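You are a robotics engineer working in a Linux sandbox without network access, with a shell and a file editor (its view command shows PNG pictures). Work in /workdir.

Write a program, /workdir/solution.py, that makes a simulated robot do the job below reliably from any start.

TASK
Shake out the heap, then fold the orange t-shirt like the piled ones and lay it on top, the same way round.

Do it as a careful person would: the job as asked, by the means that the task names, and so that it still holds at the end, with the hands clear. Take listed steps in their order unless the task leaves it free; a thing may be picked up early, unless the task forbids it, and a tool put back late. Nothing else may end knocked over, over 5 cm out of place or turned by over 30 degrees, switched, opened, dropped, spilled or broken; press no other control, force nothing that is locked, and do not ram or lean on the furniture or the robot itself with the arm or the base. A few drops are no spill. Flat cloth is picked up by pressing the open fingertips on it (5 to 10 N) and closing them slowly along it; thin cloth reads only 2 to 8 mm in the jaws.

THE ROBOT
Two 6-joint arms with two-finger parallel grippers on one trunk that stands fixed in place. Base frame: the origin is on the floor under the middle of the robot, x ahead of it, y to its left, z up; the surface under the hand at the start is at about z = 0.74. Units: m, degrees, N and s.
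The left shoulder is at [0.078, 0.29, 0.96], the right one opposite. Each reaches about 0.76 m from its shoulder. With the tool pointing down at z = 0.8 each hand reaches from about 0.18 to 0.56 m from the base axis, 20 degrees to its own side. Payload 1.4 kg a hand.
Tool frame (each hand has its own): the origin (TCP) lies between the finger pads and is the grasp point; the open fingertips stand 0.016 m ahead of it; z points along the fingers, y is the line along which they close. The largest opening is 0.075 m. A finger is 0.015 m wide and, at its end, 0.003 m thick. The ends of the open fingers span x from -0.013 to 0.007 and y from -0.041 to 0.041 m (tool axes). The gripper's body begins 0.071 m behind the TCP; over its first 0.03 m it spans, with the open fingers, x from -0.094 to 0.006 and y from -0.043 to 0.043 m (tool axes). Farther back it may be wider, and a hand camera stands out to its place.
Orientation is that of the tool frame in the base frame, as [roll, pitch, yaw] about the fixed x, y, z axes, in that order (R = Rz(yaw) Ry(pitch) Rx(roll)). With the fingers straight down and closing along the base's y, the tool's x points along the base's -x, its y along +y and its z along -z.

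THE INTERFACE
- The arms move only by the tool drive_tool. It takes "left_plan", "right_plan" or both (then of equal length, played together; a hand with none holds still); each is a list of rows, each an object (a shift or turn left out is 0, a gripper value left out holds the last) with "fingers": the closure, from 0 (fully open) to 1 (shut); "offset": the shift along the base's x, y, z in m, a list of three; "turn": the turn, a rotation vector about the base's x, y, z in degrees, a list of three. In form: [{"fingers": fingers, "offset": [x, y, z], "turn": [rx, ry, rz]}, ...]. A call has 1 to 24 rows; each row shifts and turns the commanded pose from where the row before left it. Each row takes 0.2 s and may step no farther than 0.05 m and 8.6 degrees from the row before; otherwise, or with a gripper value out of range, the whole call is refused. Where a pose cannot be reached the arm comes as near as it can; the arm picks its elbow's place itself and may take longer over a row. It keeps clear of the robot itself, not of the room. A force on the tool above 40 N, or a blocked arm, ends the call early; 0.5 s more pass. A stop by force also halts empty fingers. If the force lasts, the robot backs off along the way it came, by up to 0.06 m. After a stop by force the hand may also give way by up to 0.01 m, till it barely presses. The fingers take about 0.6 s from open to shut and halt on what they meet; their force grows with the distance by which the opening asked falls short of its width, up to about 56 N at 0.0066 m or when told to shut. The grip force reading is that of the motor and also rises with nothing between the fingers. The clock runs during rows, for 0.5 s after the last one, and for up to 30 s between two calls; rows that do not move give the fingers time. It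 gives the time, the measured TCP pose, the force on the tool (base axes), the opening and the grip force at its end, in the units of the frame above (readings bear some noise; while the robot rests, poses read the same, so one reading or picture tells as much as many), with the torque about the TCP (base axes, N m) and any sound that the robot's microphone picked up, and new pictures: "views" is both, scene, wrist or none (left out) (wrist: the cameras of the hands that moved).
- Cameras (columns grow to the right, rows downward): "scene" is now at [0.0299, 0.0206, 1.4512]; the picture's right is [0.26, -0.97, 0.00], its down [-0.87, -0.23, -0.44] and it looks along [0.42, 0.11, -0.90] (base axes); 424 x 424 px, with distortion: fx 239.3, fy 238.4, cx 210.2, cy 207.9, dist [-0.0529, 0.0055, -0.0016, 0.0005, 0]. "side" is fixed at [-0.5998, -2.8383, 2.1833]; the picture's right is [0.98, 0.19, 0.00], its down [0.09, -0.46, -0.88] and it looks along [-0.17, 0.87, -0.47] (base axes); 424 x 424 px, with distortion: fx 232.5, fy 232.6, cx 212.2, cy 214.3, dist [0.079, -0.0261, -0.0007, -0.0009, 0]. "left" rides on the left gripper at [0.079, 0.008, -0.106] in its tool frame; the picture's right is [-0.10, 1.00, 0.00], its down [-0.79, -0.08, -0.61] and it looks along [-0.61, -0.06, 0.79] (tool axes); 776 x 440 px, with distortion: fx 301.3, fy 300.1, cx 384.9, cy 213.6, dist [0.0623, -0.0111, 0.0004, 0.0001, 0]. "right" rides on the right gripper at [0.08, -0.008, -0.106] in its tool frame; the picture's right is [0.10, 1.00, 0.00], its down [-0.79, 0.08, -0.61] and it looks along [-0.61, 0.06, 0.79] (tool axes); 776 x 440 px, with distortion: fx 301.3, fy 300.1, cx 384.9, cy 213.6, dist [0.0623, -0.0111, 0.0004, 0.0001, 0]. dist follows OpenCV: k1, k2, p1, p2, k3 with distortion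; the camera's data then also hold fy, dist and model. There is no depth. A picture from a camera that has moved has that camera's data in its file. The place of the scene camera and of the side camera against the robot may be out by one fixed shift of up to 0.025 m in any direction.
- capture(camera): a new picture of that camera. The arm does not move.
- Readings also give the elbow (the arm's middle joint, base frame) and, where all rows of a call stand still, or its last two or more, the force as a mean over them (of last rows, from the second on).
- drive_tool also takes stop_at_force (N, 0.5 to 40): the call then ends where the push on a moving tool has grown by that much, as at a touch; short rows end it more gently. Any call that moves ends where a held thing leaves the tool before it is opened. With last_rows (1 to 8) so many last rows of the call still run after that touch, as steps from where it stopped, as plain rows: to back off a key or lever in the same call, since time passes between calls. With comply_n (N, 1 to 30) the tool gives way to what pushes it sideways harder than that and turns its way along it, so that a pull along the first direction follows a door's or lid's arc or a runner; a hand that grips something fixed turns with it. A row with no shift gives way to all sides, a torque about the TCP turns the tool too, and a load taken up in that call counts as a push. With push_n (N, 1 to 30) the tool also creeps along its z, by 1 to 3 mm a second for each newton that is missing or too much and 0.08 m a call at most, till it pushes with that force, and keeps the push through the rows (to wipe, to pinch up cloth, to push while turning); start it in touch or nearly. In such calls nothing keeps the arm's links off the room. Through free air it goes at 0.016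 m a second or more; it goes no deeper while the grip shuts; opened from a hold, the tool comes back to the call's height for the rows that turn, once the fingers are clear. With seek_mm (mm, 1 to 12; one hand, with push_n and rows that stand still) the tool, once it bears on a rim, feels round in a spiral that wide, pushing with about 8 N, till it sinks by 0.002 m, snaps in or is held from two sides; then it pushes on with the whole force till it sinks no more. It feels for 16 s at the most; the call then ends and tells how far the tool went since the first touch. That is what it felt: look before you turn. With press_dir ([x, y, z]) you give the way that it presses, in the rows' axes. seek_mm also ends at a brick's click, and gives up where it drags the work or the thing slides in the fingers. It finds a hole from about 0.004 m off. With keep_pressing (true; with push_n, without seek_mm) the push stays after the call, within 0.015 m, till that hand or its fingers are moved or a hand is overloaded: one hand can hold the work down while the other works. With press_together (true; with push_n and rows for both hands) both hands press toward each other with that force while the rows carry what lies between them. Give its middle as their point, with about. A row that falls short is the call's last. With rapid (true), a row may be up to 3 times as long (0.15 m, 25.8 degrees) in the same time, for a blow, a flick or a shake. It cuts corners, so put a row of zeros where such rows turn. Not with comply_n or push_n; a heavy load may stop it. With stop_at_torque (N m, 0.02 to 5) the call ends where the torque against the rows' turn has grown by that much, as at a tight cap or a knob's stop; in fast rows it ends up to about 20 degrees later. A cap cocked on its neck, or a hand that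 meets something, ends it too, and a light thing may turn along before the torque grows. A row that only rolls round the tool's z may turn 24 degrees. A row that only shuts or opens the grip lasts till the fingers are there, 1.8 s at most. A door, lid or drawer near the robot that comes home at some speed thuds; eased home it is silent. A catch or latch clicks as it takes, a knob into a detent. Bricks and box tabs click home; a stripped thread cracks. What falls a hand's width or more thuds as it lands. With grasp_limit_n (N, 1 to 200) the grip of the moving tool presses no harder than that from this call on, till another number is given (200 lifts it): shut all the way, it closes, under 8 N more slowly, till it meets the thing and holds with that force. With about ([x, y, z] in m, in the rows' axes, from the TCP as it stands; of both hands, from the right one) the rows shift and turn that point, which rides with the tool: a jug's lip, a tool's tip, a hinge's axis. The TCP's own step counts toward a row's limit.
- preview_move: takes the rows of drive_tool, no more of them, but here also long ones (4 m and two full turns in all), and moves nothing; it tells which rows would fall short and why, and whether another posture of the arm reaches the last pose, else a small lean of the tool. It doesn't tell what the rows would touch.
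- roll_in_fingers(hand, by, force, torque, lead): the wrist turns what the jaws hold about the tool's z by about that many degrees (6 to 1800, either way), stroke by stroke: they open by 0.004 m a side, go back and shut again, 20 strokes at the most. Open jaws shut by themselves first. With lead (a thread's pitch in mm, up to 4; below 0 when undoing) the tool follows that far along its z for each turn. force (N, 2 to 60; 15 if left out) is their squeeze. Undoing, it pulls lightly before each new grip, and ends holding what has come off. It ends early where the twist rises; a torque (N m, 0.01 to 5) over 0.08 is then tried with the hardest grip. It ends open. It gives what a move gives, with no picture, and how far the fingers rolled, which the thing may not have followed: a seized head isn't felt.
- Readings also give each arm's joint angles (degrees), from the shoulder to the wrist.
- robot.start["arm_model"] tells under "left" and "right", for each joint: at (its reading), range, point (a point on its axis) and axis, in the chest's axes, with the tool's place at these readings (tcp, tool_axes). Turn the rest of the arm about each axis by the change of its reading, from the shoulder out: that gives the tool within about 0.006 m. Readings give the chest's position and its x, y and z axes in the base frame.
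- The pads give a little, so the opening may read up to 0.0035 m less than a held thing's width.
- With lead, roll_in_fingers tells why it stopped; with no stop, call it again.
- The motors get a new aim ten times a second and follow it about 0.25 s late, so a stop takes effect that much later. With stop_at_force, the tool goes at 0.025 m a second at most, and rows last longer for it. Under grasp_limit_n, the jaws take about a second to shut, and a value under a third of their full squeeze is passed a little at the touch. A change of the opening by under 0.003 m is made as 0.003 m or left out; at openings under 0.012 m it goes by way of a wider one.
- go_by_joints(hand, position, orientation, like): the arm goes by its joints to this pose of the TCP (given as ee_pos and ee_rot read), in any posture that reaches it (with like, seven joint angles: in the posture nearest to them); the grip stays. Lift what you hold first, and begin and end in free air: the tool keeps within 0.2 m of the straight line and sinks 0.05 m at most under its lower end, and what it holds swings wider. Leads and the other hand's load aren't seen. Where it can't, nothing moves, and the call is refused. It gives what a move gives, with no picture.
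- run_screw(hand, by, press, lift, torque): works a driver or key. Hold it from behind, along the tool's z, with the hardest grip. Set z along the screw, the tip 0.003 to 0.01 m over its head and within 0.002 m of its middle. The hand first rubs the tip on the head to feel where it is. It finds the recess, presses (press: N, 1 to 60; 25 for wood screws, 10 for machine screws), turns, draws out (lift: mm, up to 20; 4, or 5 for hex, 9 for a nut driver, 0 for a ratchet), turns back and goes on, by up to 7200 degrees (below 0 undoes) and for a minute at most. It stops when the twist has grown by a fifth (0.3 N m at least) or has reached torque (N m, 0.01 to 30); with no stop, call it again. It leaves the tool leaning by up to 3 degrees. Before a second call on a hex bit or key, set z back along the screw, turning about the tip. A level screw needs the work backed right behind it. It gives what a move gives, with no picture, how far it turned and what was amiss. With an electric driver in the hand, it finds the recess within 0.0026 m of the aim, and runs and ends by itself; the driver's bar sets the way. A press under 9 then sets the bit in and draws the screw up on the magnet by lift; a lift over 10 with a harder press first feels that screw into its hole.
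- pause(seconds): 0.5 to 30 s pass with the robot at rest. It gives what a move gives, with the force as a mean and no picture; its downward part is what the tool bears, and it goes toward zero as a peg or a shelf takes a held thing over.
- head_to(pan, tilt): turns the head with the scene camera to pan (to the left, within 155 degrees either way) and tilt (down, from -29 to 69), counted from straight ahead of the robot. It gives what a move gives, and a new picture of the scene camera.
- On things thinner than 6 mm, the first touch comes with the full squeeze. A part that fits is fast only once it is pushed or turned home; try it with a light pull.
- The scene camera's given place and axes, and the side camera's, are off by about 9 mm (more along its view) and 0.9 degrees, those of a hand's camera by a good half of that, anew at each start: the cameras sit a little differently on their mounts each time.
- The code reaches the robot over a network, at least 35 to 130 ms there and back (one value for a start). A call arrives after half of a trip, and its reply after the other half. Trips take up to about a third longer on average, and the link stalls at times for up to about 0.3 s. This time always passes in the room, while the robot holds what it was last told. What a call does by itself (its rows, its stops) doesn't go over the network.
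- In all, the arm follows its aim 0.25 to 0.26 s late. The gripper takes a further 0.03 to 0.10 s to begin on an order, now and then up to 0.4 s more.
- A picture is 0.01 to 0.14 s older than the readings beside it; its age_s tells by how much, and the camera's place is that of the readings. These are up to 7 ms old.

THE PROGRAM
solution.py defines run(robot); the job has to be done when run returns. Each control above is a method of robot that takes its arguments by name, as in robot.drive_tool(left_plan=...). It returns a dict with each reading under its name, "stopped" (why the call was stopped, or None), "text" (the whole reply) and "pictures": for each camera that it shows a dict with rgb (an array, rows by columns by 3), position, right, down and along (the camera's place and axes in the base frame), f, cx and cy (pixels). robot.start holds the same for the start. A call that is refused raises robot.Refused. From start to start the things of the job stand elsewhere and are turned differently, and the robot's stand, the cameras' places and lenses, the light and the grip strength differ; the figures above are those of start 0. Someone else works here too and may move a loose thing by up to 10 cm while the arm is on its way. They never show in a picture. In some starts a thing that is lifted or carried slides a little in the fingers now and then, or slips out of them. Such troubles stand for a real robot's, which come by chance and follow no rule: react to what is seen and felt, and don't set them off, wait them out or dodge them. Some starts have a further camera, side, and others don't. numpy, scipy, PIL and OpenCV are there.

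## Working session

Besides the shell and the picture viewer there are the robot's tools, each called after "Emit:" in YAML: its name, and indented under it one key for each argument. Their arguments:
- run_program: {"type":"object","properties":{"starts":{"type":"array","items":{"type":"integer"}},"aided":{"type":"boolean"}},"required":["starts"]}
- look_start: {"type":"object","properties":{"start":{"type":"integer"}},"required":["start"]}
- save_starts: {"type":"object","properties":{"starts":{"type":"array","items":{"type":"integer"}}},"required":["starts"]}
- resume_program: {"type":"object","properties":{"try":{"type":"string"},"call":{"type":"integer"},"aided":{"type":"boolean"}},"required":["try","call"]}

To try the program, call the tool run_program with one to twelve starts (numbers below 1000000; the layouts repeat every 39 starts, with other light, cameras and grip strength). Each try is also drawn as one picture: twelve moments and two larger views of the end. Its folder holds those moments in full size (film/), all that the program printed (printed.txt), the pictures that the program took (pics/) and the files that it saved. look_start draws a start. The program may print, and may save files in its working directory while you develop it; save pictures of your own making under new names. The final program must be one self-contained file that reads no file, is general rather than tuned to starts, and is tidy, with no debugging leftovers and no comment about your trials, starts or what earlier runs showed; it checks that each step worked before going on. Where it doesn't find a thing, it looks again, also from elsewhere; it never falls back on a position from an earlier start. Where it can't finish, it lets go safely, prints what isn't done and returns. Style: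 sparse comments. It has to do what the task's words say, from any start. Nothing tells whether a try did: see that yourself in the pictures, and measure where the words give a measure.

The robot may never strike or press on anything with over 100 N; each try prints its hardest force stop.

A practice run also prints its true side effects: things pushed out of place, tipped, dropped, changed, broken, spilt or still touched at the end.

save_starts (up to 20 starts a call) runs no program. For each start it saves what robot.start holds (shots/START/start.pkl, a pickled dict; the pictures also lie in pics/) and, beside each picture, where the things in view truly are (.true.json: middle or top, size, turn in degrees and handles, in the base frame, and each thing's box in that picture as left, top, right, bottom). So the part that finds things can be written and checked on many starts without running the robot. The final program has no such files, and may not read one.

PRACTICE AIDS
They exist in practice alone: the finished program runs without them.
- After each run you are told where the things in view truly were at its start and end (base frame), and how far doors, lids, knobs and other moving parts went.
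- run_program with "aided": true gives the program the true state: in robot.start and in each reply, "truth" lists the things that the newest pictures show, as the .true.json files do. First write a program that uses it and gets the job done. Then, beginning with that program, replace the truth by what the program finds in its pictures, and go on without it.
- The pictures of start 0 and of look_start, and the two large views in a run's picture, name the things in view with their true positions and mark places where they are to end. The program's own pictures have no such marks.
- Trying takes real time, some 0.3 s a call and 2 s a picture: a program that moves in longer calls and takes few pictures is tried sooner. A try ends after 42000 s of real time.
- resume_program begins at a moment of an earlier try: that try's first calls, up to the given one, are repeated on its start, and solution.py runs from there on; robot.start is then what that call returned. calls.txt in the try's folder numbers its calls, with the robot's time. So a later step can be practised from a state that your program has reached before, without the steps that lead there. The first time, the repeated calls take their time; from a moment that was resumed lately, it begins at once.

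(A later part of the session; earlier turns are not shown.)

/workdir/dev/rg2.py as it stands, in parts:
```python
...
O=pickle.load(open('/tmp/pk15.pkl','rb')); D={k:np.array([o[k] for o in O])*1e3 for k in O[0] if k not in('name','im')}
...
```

```bash
cd /workdir; cat dev/pk12.py dev/pk14.py dev/pk15.py dev/rg2.py; cat dev/fin.py; cat dev/dry.py
```

```text
src=open('/workdir/dev/pk11.py').read().split("if __name__")[0]; exec(src)
import os
def npz(f):
    z=np.load(f); v=View.__new__(View); v.__dict__.update({k:z[k] for k in z.files}); v.rgb=v.rgb.astype(np.float32)+3; return v
def endstar(d):
    zs=sorted(glob.glob(d+'/see*.npz'))
    if zs:
        pile=find_pile(npz(zs[2])); return find_star(npz(zs[-1]),pile) if pile else None
    if not os.path.exists(d+'/pics'): return None
    fs=sorted(glob.glob(d+'/pics/*_scene.png')); last=load(fs[-1]); pile=None
    for f in fs[1:-2][::-1]:
        p=load(f)
        if np.allclose(p['along'],last['along'],atol=.01):
            w=View(p,colour_cast(last)); q=find_pile(w)
            if q and overlap(biggest(w.cover(TEAL,PILE_TOP-.01)>0),drawn(FOLDED,q))>.88: pile=q; break
    if pile is None: return None
    return find_star(View(last,colour_cast(last)),pile)
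LAY={23:(.296,-.242,9),24:(.335,-.4,10),25:(.314,-.289,1),26:(.365,-.405,-13),27:(.39,-.317,1),28:(.418,-.232,-26),29:(.385,-.164,14),30:(.285,-.333,3),31:(.344,-.212,11),32:(.352,-.393,9),33:(.299,-.385,0),34:(.328,-.349,9),35:(.398,-.169,6),36:(.412,-.208,31),37:(.434,-.241,2),38:(.374,-.368,1)}
def prep(f):
    if f.endswith('pkl'):
        d=pickle.load(open(f,'rb')); pile=Frame(*d['pile']); o,P=tr(d['during']); P=P or pile
        n=P.local(np.array(o['neck'])); c=P.local(np.array(o['centre']))
        cam=HandCamera.__new__(HandCamera); cam.shift=d['shift']; D=os.path.dirname(f)
        cam.cast=colour_cast(d['sight'][0]); v0=cam.view(*d['sight']); tip=d['sight'][1]
        last=f==sorted(glob.glob(D+'/peek*.pkl'))[-1]
    else:
        D=f.split('/pics/')[0]; p=load(f); v0=View(p); M=np.array([[.1,1,0],[-.79,.08,-.61],[-.61,.06,.79]]).T; att=v0.axes@np.linalg.inv(M)
        tip=v0.position-att@vec(.08,-.008,-.106-TIP); n=c=vec(np.nan,np.nan,np.nan)
        cam=HandCamera.__new__(HandCamera); cam.shift=np.zeros(3); cam.cast=colour_cast(load(sorted(glob.glob(D+'/pics/*_right.png'))[1])); v0=cam.view(p,tip,att,.008)
        s=load(D+'/pics/002_scene.png'); pile=find_pile(View(s,colour_cast(s))); 
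        lay=int(D.split('start')[1])%39
        if lay<20: t=[t for t in json.load(open(f'/workdir/shots/{lay}/pics/000_scene.true.json'))['things'] if 'teal' in t['name']][0]; pile=Frame(*t['centre'][:2],t['yaw']+90)
        if lay in LAY: pile=Frame(*LAY[lay])
        last=f==sorted(glob.glob(D+'/pics/*_right.png'))[-1]
    e=endstar(D) if last else None
    return dict(name=f.split('runs/')[-1][:-4].replace('/peek',':').replace('_start','/').replace('/pics/',':').replace('_right',''),view=dict(v0.__dict__,rgb=v0.rgb.astype(np.float16)),tip=tip,pile=(pile.x,pile.y,pile.angle),n=n,c=c,end=vec(np.nan,np.nan) if e is None else e)
if __name__=='__main__':
    with Pool(4) as p: R=p.map(prep,sys.argv[1:])
    pickle.dump(R,open('/tmp/peeks.pkl','wb')); print(len(R))
src=open('/workdir/dev/pk13.py').read().split("def one(")[0]; exec(src)
import re
def one(r):
    v0=View.__new__(View); v0.__dict__.update(r['view']); v0.rgb=v0.rgb.astype(np.float32); pile=Frame(*r['pile'])
    vo=adjust([(v0,r['tip'],vec(.006,.006,.003,3,3,3))],[(TEAL,NEAR_EDGES,pile)],freedom=0)[0][0]; so=find_star(vo,pile)
    v=adjust([(v0,r['tip'],vec(.006,.006,.003,3,3,3))],[(TEAL,NEAR_EDGES,pile),(SLATE,TRAY_EDGES,pile)],(.03,.02,.012,.008,.006),freedom=0)[0][0]
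    tip=pile.local(v.position+v.axes@v0.axes.T@(r['tip']-v0.position))
    s=find_star(v,pile,(PILE_TOP+.022+tip[2])/2)
    if s is None: return None
    ac=tip[1]+np.linspace(.012,.09,14); pts=np.array([pile(-.06,b,tip[2]) for b in ac]); f,o=v.ends(ORANGE,pts,pts*0-pile.axes[0],.05)
    prof=np.where(f,-.06-o,np.nan); k=theilslopes(prof[f],ac[f]) if f.sum()>5 else (np.nan,np.nan); sl=shoulder_slope(v,pile,s[1])
    z=PILE_TOP+.02; rgb=v.sample(GRID+UP*z); orange=(v.cover(ORANGE,z)>0)&drawn(1.2*FOLDED,pile)
    L=pile.local(GRID); white=~orange&(rgb.min(-1)>.5*np.median(rgb[orange,0]))&(np.abs(L[...,1]-s[1])<.03)&(np.abs(L[...,0]-s[0]-.02)<.042)
    white=biggest(white); st=np.sort(L[white][:,0])[-6] if white.sum()>10 else np.nan
    across=np.linspace(-.055,.055,21); points=np.array([pile(.075,s[1]+b,PILE_TOP+.016) for b in across]); f,o=v.ends(ORANGE,points,points*0+pile.axes[0],.045)
    mid=np.abs(across)<.02
    e=np.median(o[f]) if f.sum()>5 else np.nan; em=np.median(o[f&mid]) if (f&mid).any() else np.nan; ex=np.sort(o[f])[-2] if f.sum()>5 else np.nan
    run,n=r['name'].split(':')[0].split('/'); t=open(f'/workdir/runs/{run}_start{n}/printed.txt').read(); m=re.search(r'END c \[ *(\S+) +(\S+?) *\] top (\S+) neck \[ *(\S+)',t)
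    return dict(name=r['name'],prof=prof,fl=k[1]+.045*k[0],fr=k[1]-.045*k[0],fm=k[1],aside=s[1],hy=tip[1],endy=r['end'][1],sl=np.nan if sl is None else sl*.1,star=s[0],old=np.nan if so is None else so[0],hand=tip[0],hz=tip[2],tipa=st,edge=e,emid=em,emax=ex,cam=pile.local(v.position)[0],end=r['end'][0],endc=float(m[1])*1e-3 if m and np.isfinite(r['end'][0]) else np.nan,endn=float(m[4])*1e-3 if m and np.isfinite(r['end'][0]) else np.nan,n=r['n'][0],nz=r['n'][2],c=r['c'][0])
if __name__=='__main__':
    with Pool(4) as p: O=[o for o in p.map(one,R) if o]
    pickle.dump(O,open('/tmp/pk14.pkl','wb'))
src=open('/workdir/dev/pk12.py').read().split("def prep")[0]; exec(src)
O=[o for o in pickle.load(open('/tmp/pk14.pkl','rb')) if np.isfinite(o['end'])]
def one(o):
    run,n=o['name'].split(':')[0].split('/'); d=f'/workdir/runs/{run}_start{n}'; zs=sorted(glob.glob(d+'/see*.npz'))
    if zs: pile=find_pile(npz(zs[2])); w=npz(zs[-1])
    else:
        fs=sorted(glob.glob(d+'/pics/*_scene.png')); last=load(fs[-1])
        for f in fs[1:-2][::-1]:
            p=load(f)
            if np.allclose(p['along'],last['along'],atol=.01):
                w=View(p,colour_cast(last)); pile=find_pile(w)
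                if pile and overlap(biggest(w.cover(TEAL,PILE_TOP-.01)>0),drawn(FOLDED,pile))>.88: break
        w=View(last,colour_cast(last))
    m=binary_fill_holes(island((w.cover(ORANGE,PILE_TOP+.006)>0)&(w.cover(ORANGE,PILE_TOP+.016)>0))); c=pile.local(GRID[m])[:,:2]
    lo,hi=np.percentile(c,[.2,99.8],axis=0); N=160; r=.125; a,b=np.meshgrid(np.linspace(r,-r,N),np.linspace(r,-r,N),indexing='ij')
    im=np.nan_to_num(w.sample(pile.world(np.dstack([a,b,0*a+.815])))).clip(0,255).astype(np.uint8)
    cv2.polylines(im,[np.round((r-FOLDED[:,::-1])/(2*r)*(N-1)).astype(np.int32)],True,(0,255,255),1)
    cv2.putText(im,'%s s%.0f h%.0f e%.0f'%(n,o['star']*1e3,o['hand']*1e3,o['end']*1e3),(2,11),0,.4,(255,255,0),1)
    return dict(o,near=-.087-lo[0],far=hi[0]-.089,im=im,nl=-.083-np.percentile(c[np.abs(c[:,1]-.04)<.012,0],.5),nr=-.083-np.percentile(c[np.abs(c[:,1]+.04)<.012,0],.5),left=hi[1]-.079,right=-.079-lo[1],sl_=np.percentile(c[np.abs(c[:,1]-.05)<.012,0],99.5)-.08,sr_=np.percentile(c[np.abs(c[:,1]+.05)<.012,0],99.5)-.08,ty=np.percentile(c[np.abs(c[:,0]-.045)<.012,1],[.5,99.5]).mean(),by=np.percentile(c[np.abs(c[:,0]+.05)<.012,1],[.5,99.5]).mean())
with Pool(4) as p: O=p.map(one,O)
pickle.dump(O,open('/tmp/pk15.pkl','wb'))
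import pickle,numpy as np,itertools
O=pickle.load(open('/tmp/pk15.pkl','rb')); D={k:np.array([o[k] for o in O])*1e3 for k in O[0] if k not in('name','im')}
new=np.array([o['name'][:3]>='068' for o in O])
D['pull']=np.where(new,-np.clip(.7*(-43-D['hand'])-.4*(D['star']+17),-25,8),np.where(D['old']+16>8,.6*(D['old']+16),0))
P=D.pop('prof'); print('profile',np.nanmean(P,0).round(),np.isfinite(P).mean(0).round(1))
D['nd']=D['nl']-D['nr']; D['fd']=D['fl']-D['fr']; D['sd']=D['sl_']-D['sr_']; D['lean']=D['ty']-D['by']
for k,v in D.items(): print(k,'%.0f±%.1f (new %.0f±%.1f)'%(np.nanmean(v[~new]),np.nanstd(v[~new]),np.nanmean(v[new]),np.nanstd(v[new])),end='; ')
print()
if __name__=='__main__':
  for y in('nl','nr','nd','near','end','ty','by','lean'):
    res=[]
    for n in(1,2,3):
        for fs in itertools.combinations(['star','hand','hz','fl','fr','fm','fd','sl','aside','hy'],n):
            fs=fs+('pull',); X=np.c_[tuple(D[f] for f in fs)+(np.ones(len(O)),)]; k=np.isfinite(X).all(1)&np.isfinite(D[y]); b=np.linalg.lstsq(X[k],D[y][k],rcond=None)[0]
            res.append((n,round(np.std(X[k]@b-D[y][k]),1),fs,b.round(2).tolist(),int(k.sum())))
    for n in(1,2,3):
        for r in sorted(x for x in res if x[0]==n)[:3-n//2-n//3]: print(y,*r[1:])
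# fin.py run starts... : end views of final-build runs
import sys,glob,json
exec(''.join(open('/workdir/dev/'+f).read() for f in ('p1_base.py','p2_arm.py','p3_see.py','p4_job.py')))
from PIL import Image
def load(f):
    p=json.load(open(f[:-4]+'.json')); p['rgb']=np.array(Image.open(f).convert('RGB')); return p
run=sys.argv[1]; tiles=[]
for s in sys.argv[2:]:
    d=f'/workdir/runs/{run}_start{s}'
    fs=sorted(glob.glob(d+'/pics/*_scene.png'))
    last=load(fs[-1]); v=View(last); v.rgb=last['rgb'].astype(np.float32)
    pile=None
    for f in fs[1:-2][::-1]:
        p=load(f)
        if np.allclose(p['along'],last['along'],atol=.01):
            w=View(p,colour_cast(last)); q=find_pile(w)
            if q and overlap(biggest(w.cover(TEAL,PILE_TOP-.01)>0),drawn(FOLDED,q))>.88: pile=q; break
    if pile is None: pile=find_pile(View(load(fs[2])))
    w=View(last,colour_cast(last)); m=binary_fill_holes(island((w.cover(ORANGE,PILE_TOP+.006)>0)&(w.cover(ORANGE,PILE_TOP+.016)>0))); c=pile.local(GRID[m])[:,:2]*1e3
    lo,hi=np.percentile(c,[.2,99.8],axis=0); st=find_star(w,pile); rect=cv2.minAreaRect(c.astype(np.float32))
    print('%4s beyond near %3.0f far %3.0f right %3.0f left %3.0f | size %3.0f x %3.0f (176 x 158) fill %.2f turn %3.0f star %s'%(s,-87-lo[0],hi[0]-89,-79-lo[1],hi[1]-79,*(hi-lo),m.sum()*4/np.prod(hi-lo),(rect[2]+45)%90-45,None if st is None else (st*1e3).round()),open(d+'/printed.txt').read().replace('\n','; '))
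    n=320; r=.13
    a,b=np.meshgrid(np.linspace(r,-r,n),np.linspace(r,-r,n),indexing='ij')
    px=v.project(pile.world(np.dstack([a,b,0*a+.815]))).astype(np.float32)
    im=np.clip(cv2.remap(v.rgb,px,None,cv2.INTER_CUBIC),0,255).astype(np.uint8)
    cv2.polylines(im,[np.round((r-FOLDED[:,::-1])/(2*r)*(n-1)).astype(np.int32)],True,(0,255,255),1)
    t=im; cv2.putText(t,s,(4,20),0,.7,(255,255,0),2); tiles.append(t)
while len(tiles)%4: tiles.append(tiles[0]*0)
Image.fromarray(np.vstack([np.hstack(tiles[i:i+4]) for i in range(0,len(tiles),4)])).save('/workdir/m.png')
import sys,os,pickle,json,numpy as np,traceback
from scipy.spatial.transform import Rotation as Rot
exec(''.join(open(f'/workdir/dev/{n}.py').read() for n in('p1_base','p2_arm','p3_see','p4_job')))
def tf(T):
    o=[t for t in T if 'orange' in t['name']][0]; c=np.array(o['own_corners']); hem=c[:2].mean(0); d=o['neck']-hem; a=np.degrees(np.arctan2(d[1],d[0]))
    p=[t for t in T if 'teal' in t['name']][0]
    return Frame(*hem[:2],a).moved(.219),Frame(*p['centre'][:2],p['yaw']+90)
Job.standing=lambda s,h:(vec(*s.wish[h][0][:2],s.arms.pose(h)[0][2]),s.wish[h][1])
d0=Job.set_down
def sd(s,w,*a): r=d0x(s,w,*a); s.bias=dict.fromkeys(HANDS,np.zeros(3)); return r
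def d0x(s,w,*a): s.wish={h:(p[0]*vec(1,1,0)+UP*(.743+abs(p[1][2,1])*a[0]/2),p[1]) for h,p in w.items()}; return d0(s,w,*a)
Job.set_down=sd
class Fake:
    class Refused(Exception): pass
    def __init__(s,n):
        s.start=pickle.load(open(f'/workdir/shots/{n%39}/start.pkl','rb'))
        s.truth=json.load(open(f'/workdir/shots/{n%39}/pics/000_scene.true.json'))['things']
        s.r=dict(s.start,stopped=None,text=''); s.stats={}; s.pile=None
        s.p={h:np.array(s.r[h+'_ee_pos']) for h in HANDS}
        s.R={h:Rot.from_euler('xyz',s.r[h+'_ee_rot'],degrees=True) for h in s.p}
    def drive_tool(s,left_plan=None,right_plan=None,rapid=False,**k):
        s.r=dict(s.r); st=traceback.extract_stack(); fr=[f for f in st if f.filename=='<string>']
        tag='%s:%d>%s'%(fr[0].name,fr[0].lineno,fr[1].name if len(fr)>2 else '')
        for i in range(len(left_plan or right_plan)):
            A={}
            for h,pl in(('left',left_plan),('right',right_plan)):
                if pl:
                    row=pl[i]; m=3 if rapid else 1
                    if np.linalg.norm(row['offset'])>.05*m or np.linalg.norm(row['turn'])>8.6*m: print('REFUSED',tag,row)
                    s.p[h]=s.p[h]+row['offset']; s.R[h]=Rot.from_rotvec(row['turn'],degrees=True)*s.R[h]
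                    if 'fingers' in row: s.r[h+'_finger_gap']=round(max(.007,.075*(1-row['fingers'])),4)
                R=s.R[h].as_matrix(); tip=s.p[h]+TIP*R[:,2]; A[h]=a=Posture(h,tip,R)
                tr=a.clearance
                s.note(tag,'slack'+h[0],a.slack,-2); s.note(tag,'trunk'+h[0],tr*1e3,4)
                if 'travel' in [f.name for f in fr]: s.note(tag,'z'+h[0],(tip[2]-(.82 if np.linalg.norm(s.pile.local(tip)[:2])<.16 else .75))*1e3,8)
                p=s.p[h].copy(); p[2]=max(p[2],.743-.016*R[2,2])
                s.r[h+'_ee_pos']=p.tolist(); s.r[h+'_ee_rot']=s.R[h].as_euler('xyz',degrees=True).tolist(); s.r[h+'_force']=[0,0,7]
            if os.environ.get('V') and min(a.slack for a in A.values())<-2: print(tag,{h:(s.p[h].round(3),a.joints.round()) for h,a in A.items() if a.slack<-2})
            s.note(tag,'gap',gaps(A['left'].balls[None],A['right'].balls[None])[0,0]*1e3,25)
        s.r['time']+=.5+.2*len(left_plan or right_plan)
        return s.r
    def note(s,tag,k,v,lim):
        if v<lim: d=s.stats.setdefault(tag,{}); d[k]=min(d.get(k,1e9),round(float(v)))
def dpeek(j):
    arms, held = j.arms, dict(j.arms.aim)
    upright = held['right'][0] + UP * .005, facing(j.pile.angle - 90, -32, 10)
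    arms.carry(*arms.chain({**held, 'right': upright}), rest=1)
    tip,att=arms.aim['right']; cam=tip+att@vec(.08,-.008,-.122)
    if os.environ.get('P'): print('   pile %.2f %.2f %d cam'%(j.pile.x,j.pile.y,j.pile.angle),(j.pile.local(cam)*1e3).round(),'looks',(j.pile.axes@att@vec(-.61,.06,.79)).round(2),'turn %.0f left %.0f'%tuple(np.linalg.norm(turn_between(held[h][1],arms.aim[h][1])) for h in HANDS[::-1]))
    arms.carry(held)
if __name__=='__main__':
  for n in (map(int,sys.argv[1:]) if sys.argv[1:] else range(20)):
    r=Fake(n); j=Job(r); S,j.pile=tf(r.truth); r.pile=j.pile; a=j.arms; a.pile=j.pile; arrange=a.arrange; j.bare_view=lambda:0
    a.park()
    a.travel(arrange({'left': (S(-.02, 0, .79), facing(S.angle, -10)),'right': (j.pile(0, 0, .83), facing(j.pile.angle, -10))})); a.go(arrange(shifted(a.aim,UP*.07)))
    def shape(c,f): sh=Shirt.__new__(Shirt); sh.mask=drawn(c,f); sh.rise=0; sh.changed=lambda v:0; sh.spread=sh.face_down=lambda:f; sh.half_folded=lambda a:f; j.shirt=sh
    shape(SHIRT,S)
    def look(): a.park(); shape(SHIRT,Frame(.51,(S.y+j.berth().y)/2,S.angle/3))
    j.look=look; j.overhang=lambda *a:dict(left=0,right=0); Q=[vec(.015,0,0),vec(-.015,.015*(-1)**n,.25*(-1)**(n//2))]; j.track_pile=lambda:0; find_pile=lambda v:None; j.peek=lambda:(dpeek(j),vec(-.01,0,.84)); j.landing=lambda *a:Q.pop()
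    j.shake_out(); a.park(); S=j.berth().moved(.03); shape(SHIRT*(-1,.9),S); j.smooth(); a.park(); S=Frame(.41,S.y,S.angle); rim=j.tray_rim(); shape(SHIRT*(-1,1),S)
    j.fold_right(); a.park(); G=S.moved(0,-max(S.y-max(rim+.15,np.clip(rim+.19,.055,.07)),0)); shape(SHIRT*(-1,1),G)
    j.fold_left(); a.park(); S=G.moved(0,max(rim+.165-G(-.08,0)[1],0)); shape(np.c_[-SHIRT[:,0]*.94-.008,SHIRT[:,1].clip(-.06,.06)],S)
    j.fold_hem(); a.park(); shape(np.c_[(-SHIRT[:,0]).clip(-1,.045),SHIRT[:,1].clip(-.075,.075)],S); j.stack(); a.park(); j.pat(); a.park()
    print(n,'t %.0f'%(r.r['time']),r.stats)
```

```bash
cd /workdir; ls /tmp/*.pkl; python dev/rg2.py; cat dev/p2_arm.py
```

```text
/tmp/D.pkl
/tmp/c2.pkl
/tmp/peeks.pkl
/tmp/pk10.pkl
/tmp/pk13.pkl
/tmp/pk14.pkl
/tmp/pk15.pkl
/tmp/rows.pkl
/tmp/xy.pkl
profile [-52. -54. -55. -56. -57. -58. -59. -60. -62. -62. -62. -52. -38. -32.] [1.  1.  1.  1.  1.  1.  1.  1.  1.  1.  1.  0.7 0.2 0.1]
fl -67±9.8 (new -68±7.5); fr -53±13.0 (new -46±6.7); fm -60±8.9 (new -57±5.8); aside 3±7.5 (new 1±6.6); hy -50±9.9 (new -50±7.6); endy 2±8.2 (new -1±7.2); sl 4±9.0 (new 2±7.3); star -14±8.0 (new -14±5.7); old -15±7.7 (new -15±6.7); hand -41±10.3 (new -38±6.6); hz 844±7.2 (new 842±6.6); tipa 23±9.8 (new 26±10.4); edge 1±10.2 (new 6±9.3); emid -1±10.3 (new 4±9.7); emax 10±11.3 (new 14±8.7); cam -90±13.5 (new -84±12.6); end -25±11.1 (new -25±9.0); endc -9±9.9 (new nan±nan); endn 86±11.3 (new nan±nan); n 89±10.2 (new nan±nan); nz 800±6.0 (new nan±nan); c -2±9.2 (new nan±nan); near 1±10.0 (new 1±8.8); far -3±7.9 (new -3±6.4); nl 1±11.1 (new 3±10.4); nr 3±10.9 (new 0±5.3); left 3±9.1 (new 3±7.9); right -1±7.8 (new 0±6.6); sl_ 3±10.4 (new 3±7.7); sr_ 1±8.9 (new 1±7.4); ty 1±7.4 (new 2±6.2); by -1±7.4 (new -3±5.3); pull 1±3.2 (new 5±4.4); nd -1±6.7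 (new 2±6.7); fd -14±14.6 (new -22±8.2); sd 2±8.3 (new 2±7.1); lean 3±8.0 (new 5±6.5); 
nl 9.3 ('fm', 'pull') [-0.79, 0.63, -46.16] 118
nl 9.7 ('fl', 'pull') [-0.54, 0.07, -34.95] 118
nl 10.0 ('hand', 'pull') [-0.52, 0.39, -20.27] 118
nl 9.1 ('fm', 'sl', 'pull') [-0.85, 0.21, 0.71, -50.64] 118
nl 9.1 ('hand', 'fl', 'pull') [-0.41, -0.46, 0.57, -47.27] 118
nl 8.9 ('hand', 'fl', 'sl', 'pull') [-0.46, -0.47, 0.21, 0.66, -50.89] 118
nr 7.5 ('fm', 'pull') [-0.84, 0.2, -47.83] 118
nr 7.6 ('hand', 'pull') [-0.7, 0.16, -26.85] 118
nr 8.1 ('fr', 'pull') [-0.49, 0.02, -23.07] 118
nr 7.1 ('hand', 'fm', 'pull') [-0.39, -0.53, 0.37, -46.04] 118
nr 7.1 ('star', 'hand', 'pull') [-0.45, -0.63, 0.56, -31.21] 118
nr 6.8 ('hand', 'fm', 'hy', 'pull') [-0.46, -0.52, -0.23, 0.46, -59.62] 118
nd 6.2 ('fd', 'pull') [-0.17, 0.32, -3.76] 118
nd 6.4 ('fr', 'pull') [0.16, 0.22, 7.36] 118
nd 6.4 ('sl', 'pull') [0.22, 0.5, -2.22] 118
nd 6.0 ('fd', 'sl', 'pull') [-0.15, 0.19, 0.34, -4.19] 118
nd 6.1 ('fd', 'aside', 'pull') [-0.21, 0.2, 0.2, -4.61] 118
nd 5.9 ('fd', 'sl', 'aside', 'pull') [-0.19, 0.17, 0.16, 0.24, -4.81] 118
near 7.3 ('fm', 'pull') [-0.86, 0.46, -50.12] 118
near 8.1 ('hand', 'pull') [-0.6, 0.25, -23.54] 118
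near 8.2 ('fr', 'pull') [-0.46, 0.21, -22.76] 118
near 7.1 ('star', 'fm', 'pull') [-0.28, -0.76, 0.65, -49.05] 118
near 7.2 ('fm', 'hy', 'pull') [-0.88, -0.11, 0.49, -57.0] 118
near 7.0 ('star', 'fm', 'hy', 'pull') [-0.27, -0.79, -0.1, 0.67, -55.3] 118
end 8.0 ('star', 'pull') [1.1, -1.04, -7.26] 118
end 9.9 ('fm', 'pull') [0.56, -0.51, 9.24] 118
end 10.1 ('fl', 'pull') [0.38, -0.1, 0.29] 118
end 7.7 ('star', 'hy', 'pull') [1.1, 0.24, -1.05, 4.68] 118
end 7.9 ('star', 'fm', 'pull') [1.01, 0.23, -1.21, 5.41] 118
end 7.5 ('star', 'fm', 'hy', 'pull') [0.98, 0.29, 0.27, -1.27, 22.21] 118
ty 6.5 ('aside', 'pull') [0.39, 0.15, 0.02] 118
ty 6.5 ('sl', 'pull') [0.33, 0.32, -0.46] 118
ty 6.9 ('hy', 'pull') [0.17, 0.3, 9.03] 118
ty 6.0 ('sl', 'aside', 'pull') [0.29, 0.35, 0.17, -0.89] 118
ty 6.2 ('hand', 'aside', 'pull') [0.26, 0.48, -0.25, 11.34] 118
ty 5.9 ('fd', 'sl', 'aside', 'pull') [-0.08, 0.27, 0.41, 0.07, -1.96] 118
by 5.7 ('hy', 'pull') [0.43, 0.07, 19.43] 118
by 6.3 ('aside', 'pull') [0.44, -0.09, -2.52] 118
by 6.7 ('fd', 'pull') [0.15, 0.24, 0.25] 118
by 5.5 ('aside', 'hy', 'pull') [0.25, 0.35, -0.03, 15.24] 118
by 5.5 ('fd', 'hy', 'pull') [0.11, 0.4, 0.17, 19.6] 118
by 5.4 ('fd', 'aside', 'hy', 'pull') [0.07, 0.2, 0.35, 0.06, 16.2] 118
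lean 6.8 ('sl', 'pull') [0.43, 0.24, 1.02] 118
lean 7.1 ('hand', 'pull') [0.35, -0.26, 17.81] 118
lean 7.3 ('fd', 'pull') [-0.18, 0.05, 0.1] 118
lean 6.4 ('sl', 'hy', 'pull') [0.41, -0.23, 0.25, -10.44] 118
lean 6.5 ('fd', 'sl', 'pull') [-0.14, 0.4, 0.1, -0.79] 118
lean 6.2 ('fd', 'sl', 'hy', 'pull') [-0.12, 0.39, -0.2, 0.13, -10.63] 118
# ---------------------------------------------------------------- arms

BASES = {hand: vec(.06, .3 * SIDE[hand], .96) for hand in HANDS}
LINKS = (0.264, 0.2522, 0.0739, 0.1825)
KINK = 13.75
JOINT_LOW, JOINT_HIGH = vec(-150, -84, 30, -83, -70, -112), vec(150, 114, 165, 83, 70, 112)
STIFFNESS = vec(80, 78, 80, 15, 12, 12)
RADII = vec(*[.035] * 4, .05, .04, .04, .04, .045, .035, .04, .035, .04, .05, .03, .025)
WRIST, BULKY = slice(8, 11), [-4, -3, -1]
# Balls round a hand (tool axes from the fingertips, and radius), which must clear the trunk's front beam.
HULL = np.array([(-.075, .041, -.078, .027), (-.075, -.041, -.078, .027), (-.008, .016, -.076, .05),
                 (-.008, -.016, -.076, .05), (.097, 0, -.13, .018), (-.012, 0, -.037, .049), (-.042, 0, -.193, .032)])
BEAM = (-1, -1, .8), (.161, 1, .858)
LEEWAY = np.array([(lean, tilt, yaw) for lean in range(-40, 41, 5) for tilt in range(-45, 46, 9)
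                   for yaw in range(-30, 31, 10)], float)


def outside(points, low, high):
    """How far the points are from the box between these corners."""
    return np.linalg.norm(points - np.clip(points, low, high), axis=-1)


class Posture:
    """Joints and covering balls of an arm with its fingertips at tip; takes many attitudes at once."""

    def __init__(self, hand, tip, attitude):
        base, x, z = BASES[hand], attitude[..., 0], attitude[..., 2]
        wrist = tip - LINKS[3] * z - .044 * x
        out = (wrist - base) * vec(1, 1, 0)
        out /= np.sqrt(dot(out, out))
        across = np.cross(UP, out)
        last = z - across * dot(z, across)
        last /= np.sqrt(dot(last, last))
        normal = np.cross(last, across)
        shoulder, knuckle = base + .02 * out, wrist - LINKS[2] * last
        span = np.sqrt(dot(knuckle - shoulder, knuckle - shoulder))

        def pitch(v):
            return np.arctan2(dot(v, out), v[..., 2:]) % (2 * np.pi)

        bend = (LINKS[0] ** 2 + span ** 2 - LINKS[1] ** 2) / (2 * LINKS[0] * span)
        upper = pitch(knuckle - shoulder) - np.arccos(np.clip(bend, -1, 1))
        elbow = shoulder + LINKS[0] * (out * np.sin(upper) + UP * np.cos(upper))
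        fore = pitch(knuckle - elbow)
        self.joints = vec(0, 0, KINK, -KINK, 0, 0) + np.degrees(np.concatenate(
            [np.arctan2(out[..., 1:2], out[..., :1]), upper, fore - upper, pitch(last) - fore,
             np.arcsin(dot(z, across)), np.arctan2(dot(np.cross(x, normal), z), -dot(normal, x))], -1))
        self.slack = (np.minimum(self.joints - JOINT_LOW, JOINT_HIGH - self.joints).min(-1)
                      - 1e3 * np.maximum(span[..., 0] - LINKS[0] - LINKS[1], 0))
        self.balls = np.stack([
            *(a + (b - a) * t for a, b in ((shoulder, elbow), (elbow, knuckle)) for t in (0, .25, .5, .75)),
            knuckle, wrist + .04 * normal, wrist + .07 * normal, wrist + .035 * z, tip - .13 * z - .044 * x,
            tip - .11 * z - .05 * x, tip - .05 * z, tip - .122 * z + .08 * x], -2)
        hull = np.concatenate([self.balls[..., WRIST, :], tip + HULL[:, :3] @ np.swapaxes(attitude, -1, -2)], -2)
        self.clearance = (outside(hull, *BEAM) - np.r_[RADII[WRIST], HULL[:, 3]]).min(-1)
        self.heel = hull[..., 3:5, 2].min(-1) - HULL[0, 3]
        self.pivots = [base, shoulder, elbow, knuckle, wrist, wrist]
        self.hinges = [UP, across, across, across, normal, z]


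def pose_of(hand, joints):
    out, across = unit(joints[0]), unit(joints[0] + 90)
    upper, fore, last = (out * np.sin(a) + UP * np.cos(a) for a in
                         np.radians(np.cumsum(joints[1:4]) - vec(0, KINK, 0)))
    z = last * np.cos(np.radians(joints[4])) + across * np.sin(np.radians(joints[4]))
    x = turn(z * joints[5]) @ np.cross(across, last)
    wrist = BASES[hand] + .02 * out + vec(*LINKS[:3]) @ np.array([upper, fore, last])
    return wrist + LINKS[3] * z + .044 * x, np.column_stack([x, np.cross(z, x), z])


def pressing(hand, tip, attitude, force):
    """The command under which the soft joints press the fingertips down at tip with that force."""
    arm = Posture(hand, tip, attitude)
    hinges = np.array(arm.hinges)
    levers = np.cross(hinges, tip - np.array(arm.pivots))
    give = levers @ (-force * UP) / STIFFNESS
    return tip + give @ levers, turn(np.degrees(give @ hinges)) @ attitude


def sunk(hand, pose, z):
    """The pose at height z on the slanting line along which the arm gives way when it presses down."""
    tip, attitude = pose
    give = pressing(hand, tip, attitude, 1)[0] - tip
    return tip + give * (z - tip[2]) / give[2], attitude


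def gaps(left, right):
    apart = cdist(left.reshape(-1, 3), right.reshape(-1, 3)).reshape(*left.shape[:2], *right.shape[:2])
    return (apart - RADII[:, None, None] - RADII).min((1, 3))


def attitudes(hand, tips, wish, pile, level, before):
    """The least costly attitudes near the wished one at all tips: costs, attitudes and balls at each tip."""
    leeway = LEEWAY[LEEWAY[:, 1] == 0] if level else LEEWAY
    options = wish @ turn(np.outer(leeway[:, 0], [0, -1, 0])) @ turn(np.outer(leeway[:, 1], [1, 0, 0]))
    cost, margin = leeway ** 2 @ vec(1, 1, 4 if level else 2), 7 if level else 4
    if before:
        options = options @ turn(np.outer(leeway[:, 2], [0, 0, 2]))
        rolls = Posture(hand, tips[0], options).joints[:, 5] - Posture(hand, *before[hand]).joints[5]
        cost += 1e3 * np.maximum(np.abs(rolls) - 80, 0) + .2 * (turn_between(before[hand][1], options) ** 2).sum(1)
    else:
        options = turn(np.outer(leeway[:, 2], UP)) @ options
    arms = [Posture(hand, tip, options) for tip in tips]
    for arm in arms:
        room = arm.balls[:, BULKY, 2] - TABLE
        if pile is not None:
            room = np.minimum(room, outside(pile.local(arm.balls[:, BULKY]), (-.09, -.085, 0), (.09, .085, PILE_TOP)))
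        room = np.minimum((room - RADII[BULKY]).min(1) - .01, arm.clearance - .02)
        if level:  # the fingertips must meet the table before the gripper's body does
            cost += 3e6 * np.maximum(TABLE + .003 - arm.heel, 0)
        elbow = np.minimum(arm.joints[:, 2] - JOINT_LOW[2], JOINT_HIGH[2] - arm.joints[:, 2])
        cost += (1e6 * np.maximum(-room, 0) + 1e3 * np.maximum(margin - arm.slack, 0) + 3e3 * np.maximum(-arm.slack, 0)
                 + (60 if before else 1e3) * np.maximum(margin + 15 - elbow, 0))
    best = np.argsort(cost)[:200]
    return cost[best], options[best], [arm.balls[best] for arm in arms]


def shifted(poses, offset):
    return {hand: (tip + (offset[hand] if isinstance(offset, dict) else offset), attitude)
            for hand, (tip, attitude) in poses.items()}


def parted(poses, distance):
    """The poses with each hand that much farther from the other one."""
    line = poses['left'][0] - poses['right'][0]
    return shifted(poses, {hand: line / np.linalg.norm(line) * distance * SIDE[hand] for hand in HANDS})


def clear_of_trunk(poses):
    """The poses, each moved as far ahead as its hand needs to clear the trunk."""
    for _ in range(10):
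        poses = shifted(poses, {hand: unit(0) * np.clip(.014 - Posture(hand, *pose).clearance, 0, .004)
                                for hand, pose in poses.items()})
    return poses


def jaws(poses, opening):
    """The poses at which the lower fingertips of tilted jaws, that far open, lie at the given ones."""
    return shifted(poses, {hand: attitude[:, 1] * np.sign(attitude[2, 1]) * opening / 2
                           for hand, (_, attitude) in poses.items()})


class Arms:
    """Moves the hands by poses: {hand: (fingertip position, attitude)}."""

    PARKED = {'left': (vec(.25, .52, .96), facing(0, 10)), 'right': (vec(.2, -.58, .98), facing(-40))}

    def __init__(self, robot):
        self.robot, self.reading, self.pile = robot, robot.start, None
        self.aim = {hand: self.pose(hand) for hand in HANDS}

    def pose(self, hand):
        attitude = Rotation.from_euler('xyz', self.reading[hand + '_ee_rot'], degrees=True).as_matrix()
        return np.array(self.reading[hand + '_ee_pos']) + TIP * attitude[:, 2], attitude

    def sight(self, hand):
        return self.reading['pictures'][hand], *self.pose(hand), self.reading[hand + '_finger_gap']

    def holding(self, least=.0004):
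        """Whether each hand has at least that much cloth between its fingers."""
        return [least < self.reading[hand + '_finger_gap'] < .02 for hand in HANDS]

    def arrange(self, wish, *others, level=False, before=None):
        """Keeps the fingertips where wished and turns the hands so that the arms get there, and to the others.

        Level keeps the slope of the jaws. Given the poses before, the hands stay near them.
        """
        options = [attitudes(hand, [poses[hand][0] for poses in (wish, *others)], attitude, self.pile, level, before)
                   for hand, (_, attitude) in wish.items()]
        total = options[0][0]
        if len(wish) == 2:
            apart = np.min(list(map(gaps, options[0][2], options[1][2])), 0)
            total = total[:, None] + options[1][0] + 2e5 * np.maximum(.036 - apart, 0)
        picks = np.unravel_index(total.argmin(), total.shape)
        return {hand: (wish[hand][0], option[1][i]) for hand, option, i in zip(wish, options, picks)}

    def chain(self, *wishes):
        """Arranges one wish after the other, from where the hands are."""
        ways = [self.aim]
        for wish in wishes:
            ways.append(self.arrange(wish, before=ways[-1]))
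        return ways[1:]

    def play(self, steps, openings=None, views=None, **options):
        """Runs one row a step and returns whether all were done."""
        for first in range(0, len(steps), 24):
            plans = {hand + '_plan': [] for hand in steps[0]}
            for i, step in enumerate(steps[first:first + 24], first):
                for hand, (tip, attitude) in step.items():
                    tip0, attitude0 = self.aim[hand]
                    row = {'offset': (tip - tip0 - TIP * (attitude - attitude0)[:, 2]).tolist(),
                           'turn': turn_between(attitude0, attitude).tolist()}
                    if openings is not None:
                        row['fingers'] = float(1 - openings[min(i, len(openings) - 1)] / .075)
                    plans[hand + '_plan'].append(row)
                    self.aim[hand] = tip, attitude
            if views and first + 24 >= len(steps):
                options['views'] = views
            self.reading = self.robot.drive_tool(**plans, **options)
            if self.reading['stopped'] or 'short by' in self.reading['text']:
                self.aim.update({hand: self.pose(hand) for hand in steps[0]})
                return False
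        return True

    def route(self, ways, speed, rate=40):
        """Steps of one row each along the ways, at that speed and turning rate."""
        keys = [{hand: self.aim[hand] for hand in ways[0]}, *ways]
        turns = [{h: turn_between(a[h][1], b[h][1]) for h in b} for a, b in zip(keys, ways)]
        times = np.cumsum([0] + [
            max(max(np.linalg.norm(b[h][0] - a[h][0]) / speed, np.linalg.norm(t[h]) / rate, 1e-6) for h in b)
            for a, b, t in zip(keys, ways, turns)])
        steps = []
        for now in np.linspace(0, times[-1], int(times[-1] / .2) + 2)[1:]:
            i = min(np.searchsorted(times, now), len(ways)) - 1
            share = (now - times[i]) / (times[i + 1] - times[i])
            steps.append({h: (tip + (ways[i][h][0] - tip) * share, turn(turns[i][h] * share) @ attitude)
                          for h, (tip, attitude) in keys[i].items()})
        return steps

    def go(self, *ways, speed=.2, rest=0, **options):
        steps = self.route(ways, speed)
        return self.play(steps + steps[-1:] * rest, **options)

    def travel(self, goal, **options):
        """Goes through free air by even turns of the joints."""
        for _ in range(3):
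            ends = {h: (Posture(h, *self.aim[h]).joints, Posture(h, *goal[h]).joints) for h in goal}
            ways = [{h: pose_of(h, a + (b - a) * share) for h, (a, b) in ends.items()}
                    for share in np.linspace(0, 1, 13)[1:-1]]
            arrived = self.go(*ways, goal, speed=.235, **options)
            astray = [hand for hand in goal if np.linalg.norm(self.pose(hand)[0] - goal[hand][0]) > .016]
            if arrived and not astray:
                return
            self.aim.update({hand: self.pose(hand) for hand in astray})
        raise Failed('the hands could not get to their place')

    def park(self, **options):
        self.travel(self.PARKED, **options)

    def carry(self, *ways, speed=.18, **options):
        """Follows the ways with cloth in both hands, and goes on after a mere hitch."""
        for _ in range(3):
            done = self.go(*ways, speed=speed, **options)
            if not all(self.holding()):
                raise Failed('the shirt slipped out of the fingers')
            if done:
                return
            distance = [sum(np.linalg.norm(way[h][0] - self.aim[h][0]) for h in HANDS) for way in ways]
            ways = ways[min(np.argmin(distance) + 1, len(ways) - 1):]
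        if distance[-1] > .04:
            raise Failed('the hands could not carry the shirt on')

    def press(self, poses, force, **options):
        """Lowers the fingertips on to what lies under them, till they press with about that force."""
        poses = dict(poses)
        ways = [{hand: sunk(hand, pose, pose[0][2] + .012) for hand, pose in poses.items()}]
        for _ in range(4):
            if not self.go(*ways, {hand: pressing(hand, *pose, force) for hand, pose in poses.items()},
                           speed=.025, rest=2, stop_at_force=25, **options):
                raise Missed('the hands could not get down to the shirt')
            excess = {hand: self.reading.get(hand + '_mean force', self.reading[hand + '_force'])[2] - force
                      for hand in poses}
            wrong = [hand for hand in poses if not -1.5 < excess[hand] < 8]
            if not wrong:
                return
            ways = []
            for hand in wrong:
                poses[hand] = sunk(hand, poses[hand], self.pose(hand)[0][2] - (.002 if excess[hand] < 0 else 0))

    def pinch(self, opening):
        """Closes the pressing fingertips along the cloth."""
        self.play([shifted(self.aim, UP * .0015 * (i % 2)) for i in range(7)],
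                  openings=[*np.linspace(opening, .015, 6)[1:], 0])

    def ease(self):
        """Takes any pressure off the fingertips."""
        self.go({hand: (self.pose(hand)[0] + UP * .008, self.aim[hand][1]) for hand in HANDS}, speed=.05)

    def let_go(self):
        self.play([self.aim] * 2, openings=[.03])
        back = shifted(self.aim, {hand: -.04 * attitude[:, 2] for hand, (_, attitude) in self.aim.items()})
        self.go(*self.chain(back, shifted(parted(back, .025), UP * .07)), speed=.1)

    def grounded(self, poses, opening):
        """Eases tilted jaws that press on the table, and returns the poses of their lower fingertips."""
        self.play([{hand: pressing(hand, *sunk(hand, pose, self.pose(hand)[0][2]), 2) for hand, pose in poses.items()}])
        return jaws(self.aim, -opening)

    def wedge(self, end, opening):
        """Slides the lower fingertips of tilted jaws under the cloth to the end, and returns their poses."""
        for _ in range(4):
            if self.go(jaws(end, opening), speed=.025, stop_at_force=22):
                return end
            stuck = max(HANDS, key=lambda hand: np.linalg.norm(jaws(end, opening)[hand][0] - self.aim[hand][0]))
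            end = {**end, **shifted({stuck: end[stuck]}, UP * .0015)}
            self.go({stuck: shifted(parted(self.aim, .004), UP * .004)[stuck]})
        raise Missed('the fingers could not get under the shirt')

    def gather(self, start, end, opening):
        """Shuts tilted jaws while their lower fingertips slide along the table from start to end."""
        openings = [*np.linspace(opening, .015, 8)[1:], 0, 0]
        self.play([jaws(shifted(start, {hand: (end[hand][0] - start[hand][0]) * (opening - width) / (opening - .01)
                                        for hand in HANDS}), width) for width in np.maximum(openings, .01)],
                  openings=openings)

    def unclasp(self, way):
        """Opens tilted jaws and draws them off the cloth's end along the way."""
        self.play([self.aim] * 2, openings=[.032])
        self.go(*self.chain(shifted(self.aim, way)), speed=.06)
        self.go(*self.chain(*(shifted(parted(self.aim, .5 * rise), UP * rise) for rise in (.03, .06, .1))), speed=.15)/workdir/dev/rg2.py:7: RuntimeWarning: Mean of empty slice
  for k,v in D.items(): print(k,'%.0f±%.1f (new %.0f±%.1f)'%(np.nanmean(v[~new]),np.nanstd(v[~new]),np.nanmean(v[new]),np.nanstd(v[new])),end='; ')
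numpy/lib/_nanfunctions_impl.py:2015: RuntimeWarning: Degrees of freedom <= 0 for slice.
  var = nanvar(a, axis=axis, dtype=dtype, out=out, ddof=ddof,
```

```bash
cd /workdir; cat > dev/rg3.py <<'E'
exec(open('/workdir/dev/rg2.py').read().split("if __name__")[0].replace("print(","(lambda *a,**k:0)("))
D['N']=np.max([D['near'],D['nl'],D['nr']],0); D['F']=np.max([D['far'],D['sl_']-5,D['sr_']-5],0); D['off']=(D['N']-D['F'])/2; D['len']=D['near']+D['far']
for y in('N','F','off','len'):
    print(y,'all %.1f±%.1f new %.1f±%.1f'%(D[y].mean(),D[y].std(),D[y][new].mean(),D[y][new].std()))
    res=[]
    for n in(1,2,3):
        for fs in itertools.combinations(['star','hand','hz','fm','fd','sl','edge','hy'],n):
            fs=fs+('pull',); X=np.c_[tuple(D[f] for f in fs)+(np.ones(len(O)),)]; k=np.isfinite(X).all(1)&np.isfinite(D[y]); b=np.linalg.lstsq(X[k],D[y][k],rcond=None)[0]
            res.append((n,round(np.std(X[k]@b-D[y][k]),1),fs,b.round(2).tolist(),int(k.sum())))
    for n in(1,2,3):
        for r in sorted(x for x in res if x[0]==n)[:2]: print('  ',*r[1:])
for i in np.argsort(-D['N'])[:14]: print(O[i]['name'],{k:int(round(D[k][i])) for k in('N','F','near','nl','nr','far','star','hand','fm','fl','fr','pull','hz','end')})
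print()
for i in np.argsort(-D['F'])[:10]: print(O[i]['name'],{k:int(round(D[k][i])) for k in('N','F','near','nl','nr','far','star','hand','fm','fl','fr','pull','hz','end')})
E
python dev/rg3.py 2>/dev/null
```

```text
N all 4.5±9.9 new 4.3±9.2
   7.6 ('fm', 'pull') [-0.84, 0.49, -45.92] 118
   8.4 ('hand', 'pull') [-0.59, 0.3, -20.22] 118
   7.5 ('fm', 'hy', 'pull') [-0.86, -0.13, 0.52, -54.12] 118
   7.5 ('star', 'fm', 'pull') [-0.28, -0.74, 0.69, -44.84] 118
   7.4 ('hand', 'fm', 'hy', 'pull') [-0.24, -0.68, -0.17, 0.64, -54.93] 118
   7.4 ('star', 'fm', 'edge', 'pull') [-0.37, -0.75, 0.13, 0.67, -46.37] 118
F all 0.4±7.8 new 0.2±6.6
   6.5 ('star', 'pull') [0.68, -0.69, 11.46] 118
   7.2 ('fm', 'pull') [0.4, -0.42, 24.78] 118
   6.3 ('star', 'fm', 'pull') [0.6, 0.2, -0.84, 22.5] 118
   6.3 ('star', 'hy', 'pull') [0.68, 0.17, -0.69, 19.75] 118
   6.0 ('star', 'fm', 'hy', 'pull') [0.58, 0.24, 0.19, -0.88, 34.45] 118
   6.1 ('star', 'hand', 'hy', 'pull') [0.63, 0.19, 0.21, -0.9, 29.2] 118
off all 2.1±7.8 new 2.1±6.7
   6.3 ('fm', 'pull') [-0.62, 0.45, -35.35] 118
   6.5 ('star', 'pull') [-0.64, 0.41, -7.82] 118
   5.7 ('star', 'fm', 'pull') [-0.44, -0.47, 0.76, -33.67] 118
   6.0 ('star', 'hand', 'pull') [-0.55, -0.33, 0.77, -20.59] 118
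   5.5 ('star', 'fm', 'hy', 'pull') [-0.43, -0.51, -0.16, 0.79, -43.43] 118
   5.6 ('star', 'fm', 'edge', 'pull') [-0.51, -0.47, 0.1, 0.75, -34.81] 118
len all -2.0±8.5 new -2.4±8.8
   7.7 ('fm', 'pull') [-0.45, 0.14, -29.15] 118
   7.8 ('hand', 'pull') [-0.36, 0.09, -17.06] 118
   7.5 ('star', 'fm', 'pull') [0.3, -0.55, -0.07, -30.29] 118
   7.6 ('fm', 'edge', 'pull') [-0.48, 0.11, 0.07, -30.79] 118
   7.4 ('star', 'fm', 'hy', 'pull') [0.29, -0.53, 0.11, -0.09, -23.58] 118
   7.5 ('fm', 'edge', 'hy', 'pull') [-0.46, 0.14, 0.15, 0.02, -22.14] 118
061/237:1 {'N': 39, 'F': -41, 'near': 34, 'nl': 39, 'nr': 34, 'far': -41, 'star': -34, 'hand': -56, 'fm': -78, 'fl': -81, 'fr': -76, 'pull': 0, 'hz': 848, 'end': -66}
069/464:115 {'N': 27, 'F': -9, 'near': 23, 'nl': 27, 'nr': 9, 'far': -15, 'star': -14, 'hand': -26, 'fm': -60, 'fl': -79, 'fr': -40, 'pull': 13, 'hz': 840, 'end': -41}
061/246:1 {'N': 24, 'F': -20, 'near': 21, 'nl': 19, 'nr': 24, 'far': -25, 'star': -20, 'hand': -57, 'fm': -74, 'fl': -77, 'fr': -72, 'pull': 0, 'hz': 838, 'end': -49}
059/169:1 {'N': 22, 'F': -19, 'near': 17, 'nl': 22, 'nr': 17, 'far': -24, 'star': -27, 'hand': -56, 'fm': -70, 'fl': -74, 'fr': -65, 'pull': 0, 'hz': 840, 'end': -49}
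060/198:2 {'N': 22, 'F': 1, 'near': 17, 'nl': 22, 'nr': 9, 'far': -1, 'star': -10, 'hand': -46, 'fm': -57, 'fl': -60, 'fr': -54, 'pull': 0, 'hz': 840, 'end': -28}
069/462:099 {'N': 21, 'F': -13, 'near': 16, 'nl': 21, 'nr': 8, 'far': -13, 'star': -18, 'hand': -37, 'fm': -66, 'fl': -77, 'fr': -54, 'pull': 4, 'hz': 844, 'end': -34}
069/484:116 {'N': 20, 'F': -3, 'near': 16, 'nl': 20, 'nr': 7, 'far': -6, 'star': -21, 'hand': -36, 'fm': -68, 'fl': -83, 'fr': -54, 'pull': 3, 'hz': 841, 'end': -35}
063/324:1 {'N': 20, 'F': -13, 'near': 16, 'nl': 2, 'nr': 20, 'far': -16, 'star': -27, 'hand': -48, 'fm': -71, 'fl': -71, 'fr': -71, 'pull': 0, 'hz': 843, 'end': -43}
063/303:1 {'N': 20, 'F': -3, 'near': 17, 'nl': 20, 'nr': 13, 'far': -3, 'star': 1, 'hand': -46, 'fm': -73, 'fl': -86, 'fr': -60, 'pull': 8, 'hz': 843, 'end': -25}
061/265:2 {'N': 18, 'F': -3, 'near': 15, 'nl': 16, 'nr': 18, 'far': -6, 'star': -14, 'hand': -34, 'fm': -62, 'fl': -77, 'fr': -48, 'pull': 0, 'hz': 852, 'end': -37}
059/159:2 {'N': 18, 'F': -3, 'near': 15, 'nl': 15, 'nr': 18, 'far': -7, 'star': -24, 'hand': -58, 'fm': -65, 'fl': -60, 'fr': -70, 'pull': 0, 'hz': 842, 'end': -36}
059/173:3 {'N': 17, 'F': 9, 'near': 13, 'nl': 8, 'nr': 17, 'far': 4, 'star': -15, 'hand': -56, 'fm': -69, 'fl': -62, 'fr': -77, 'pull': 0, 'hz': 856, 'end': -22}
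061/235:2 {'N': 17, 'F': 5, 'near': 13, 'nl': 17, 'nr': 17, 'far': -1, 'star': -11, 'hand': -53, 'fm': -64, 'fl': -66, 'fr': -62, 'pull': 0, 'hz': 843, 'end': -31}
061/264:2 {'N': 17, 'F': 7, 'near': 14, 'nl': 17, 'nr': 12, 'far': 2, 'star': -6, 'hand': -44, 'fm': -61, 'fl': -67, 'fr': -55, 'pull': 0, 'hz': 839, 'end': -27}

064/38:111 {'N': -25, 'F': 19, 'near': -31, 'nl': -25, 'nr': -42, 'far': 19, 'star': 14, 'hand': 4, 'fm': -25, 'fl': -42, 'fr': -8, 'pull': 18, 'hz': 844, 'end': -2}
064/408:108 {'N': -16, 'F': 16, 'near': -19, 'nl': -18, 'nr': -16, 'far': 10, 'star': -6, 'hand': -24, 'fm': -41, 'fl': -42, 'fr': -39, 'pull': 5, 'hz': 839, 'end': -20}
061/248:1 {'N': 13, 'F': 11, 'near': 10, 'nl': 9, 'nr': 13, 'far': 6, 'star': -14, 'hand': -49, 'fm': -67, 'fl': -73, 'fr': -61, 'pull': 0, 'hz': 840, 'end': -18}
064/35:122 {'N': 0, 'F': 10, 'near': -1, 'nl': 0, 'nr': -2, 'far': 4, 'star': -15, 'hand': -37, 'fm': -59, 'fl': -72, 'fr': -47, 'pull': 0, 'hz': 842, 'end': -21}
066/451:115 {'N': -4, 'F': 10, 'near': -8, 'nl': -10, 'nr': -4, 'far': 6, 'star': -19, 'hand': -35, 'fm': -58, 'fl': -68, 'fr': -48, 'pull': 0, 'hz': 834, 'end': -20}
068/487:118 {'N': -7, 'F': 10, 'near': -11, 'nl': -14, 'nr': -7, 'far': 6, 'star': -18, 'hand': -42, 'fm': -59, 'fl': -78, 'fr': -39, 'pull': 0, 'hz': 841, 'end': -12}
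065/430:098 {'N': 9, 'F': 10, 'near': 5, 'nl': 1, 'nr': 9, 'far': 6, 'star': -6, 'hand': -44, 'fm': -59, 'fl': -68, 'fr': -49, 'pull': 6, 'hz': 841, 'end': -14}
059/173:3 {'N': 17, 'F': 9, 'near': 13, 'nl': 8, 'nr': 17, 'far': 4, 'star': -15, 'hand': -56, 'fm': -69, 'fl': -62, 'fr': -77, 'pull': 0, 'hz': 856, 'end': -22}
062/290:2 {'N': 3, 'F': 8, 'near': 1, 'nl': 0, 'nr': 3, 'far': 5, 'star': -18, 'hand': -36, 'fm': -59, 'fl': -78, 'fr': -41, 'pull': 0, 'hz': 850, 'end': -20}
060/208:2 {'N': 2, 'F': 8, 'near': -1, 'nl': -2, 'nr': 2, 'far': 4, 'star': -16, 'hand': -40, 'fm': -62, 'fl': -67, 'fr': -56, 'pull': 0, 'hz': 840, 'end': -24}
```

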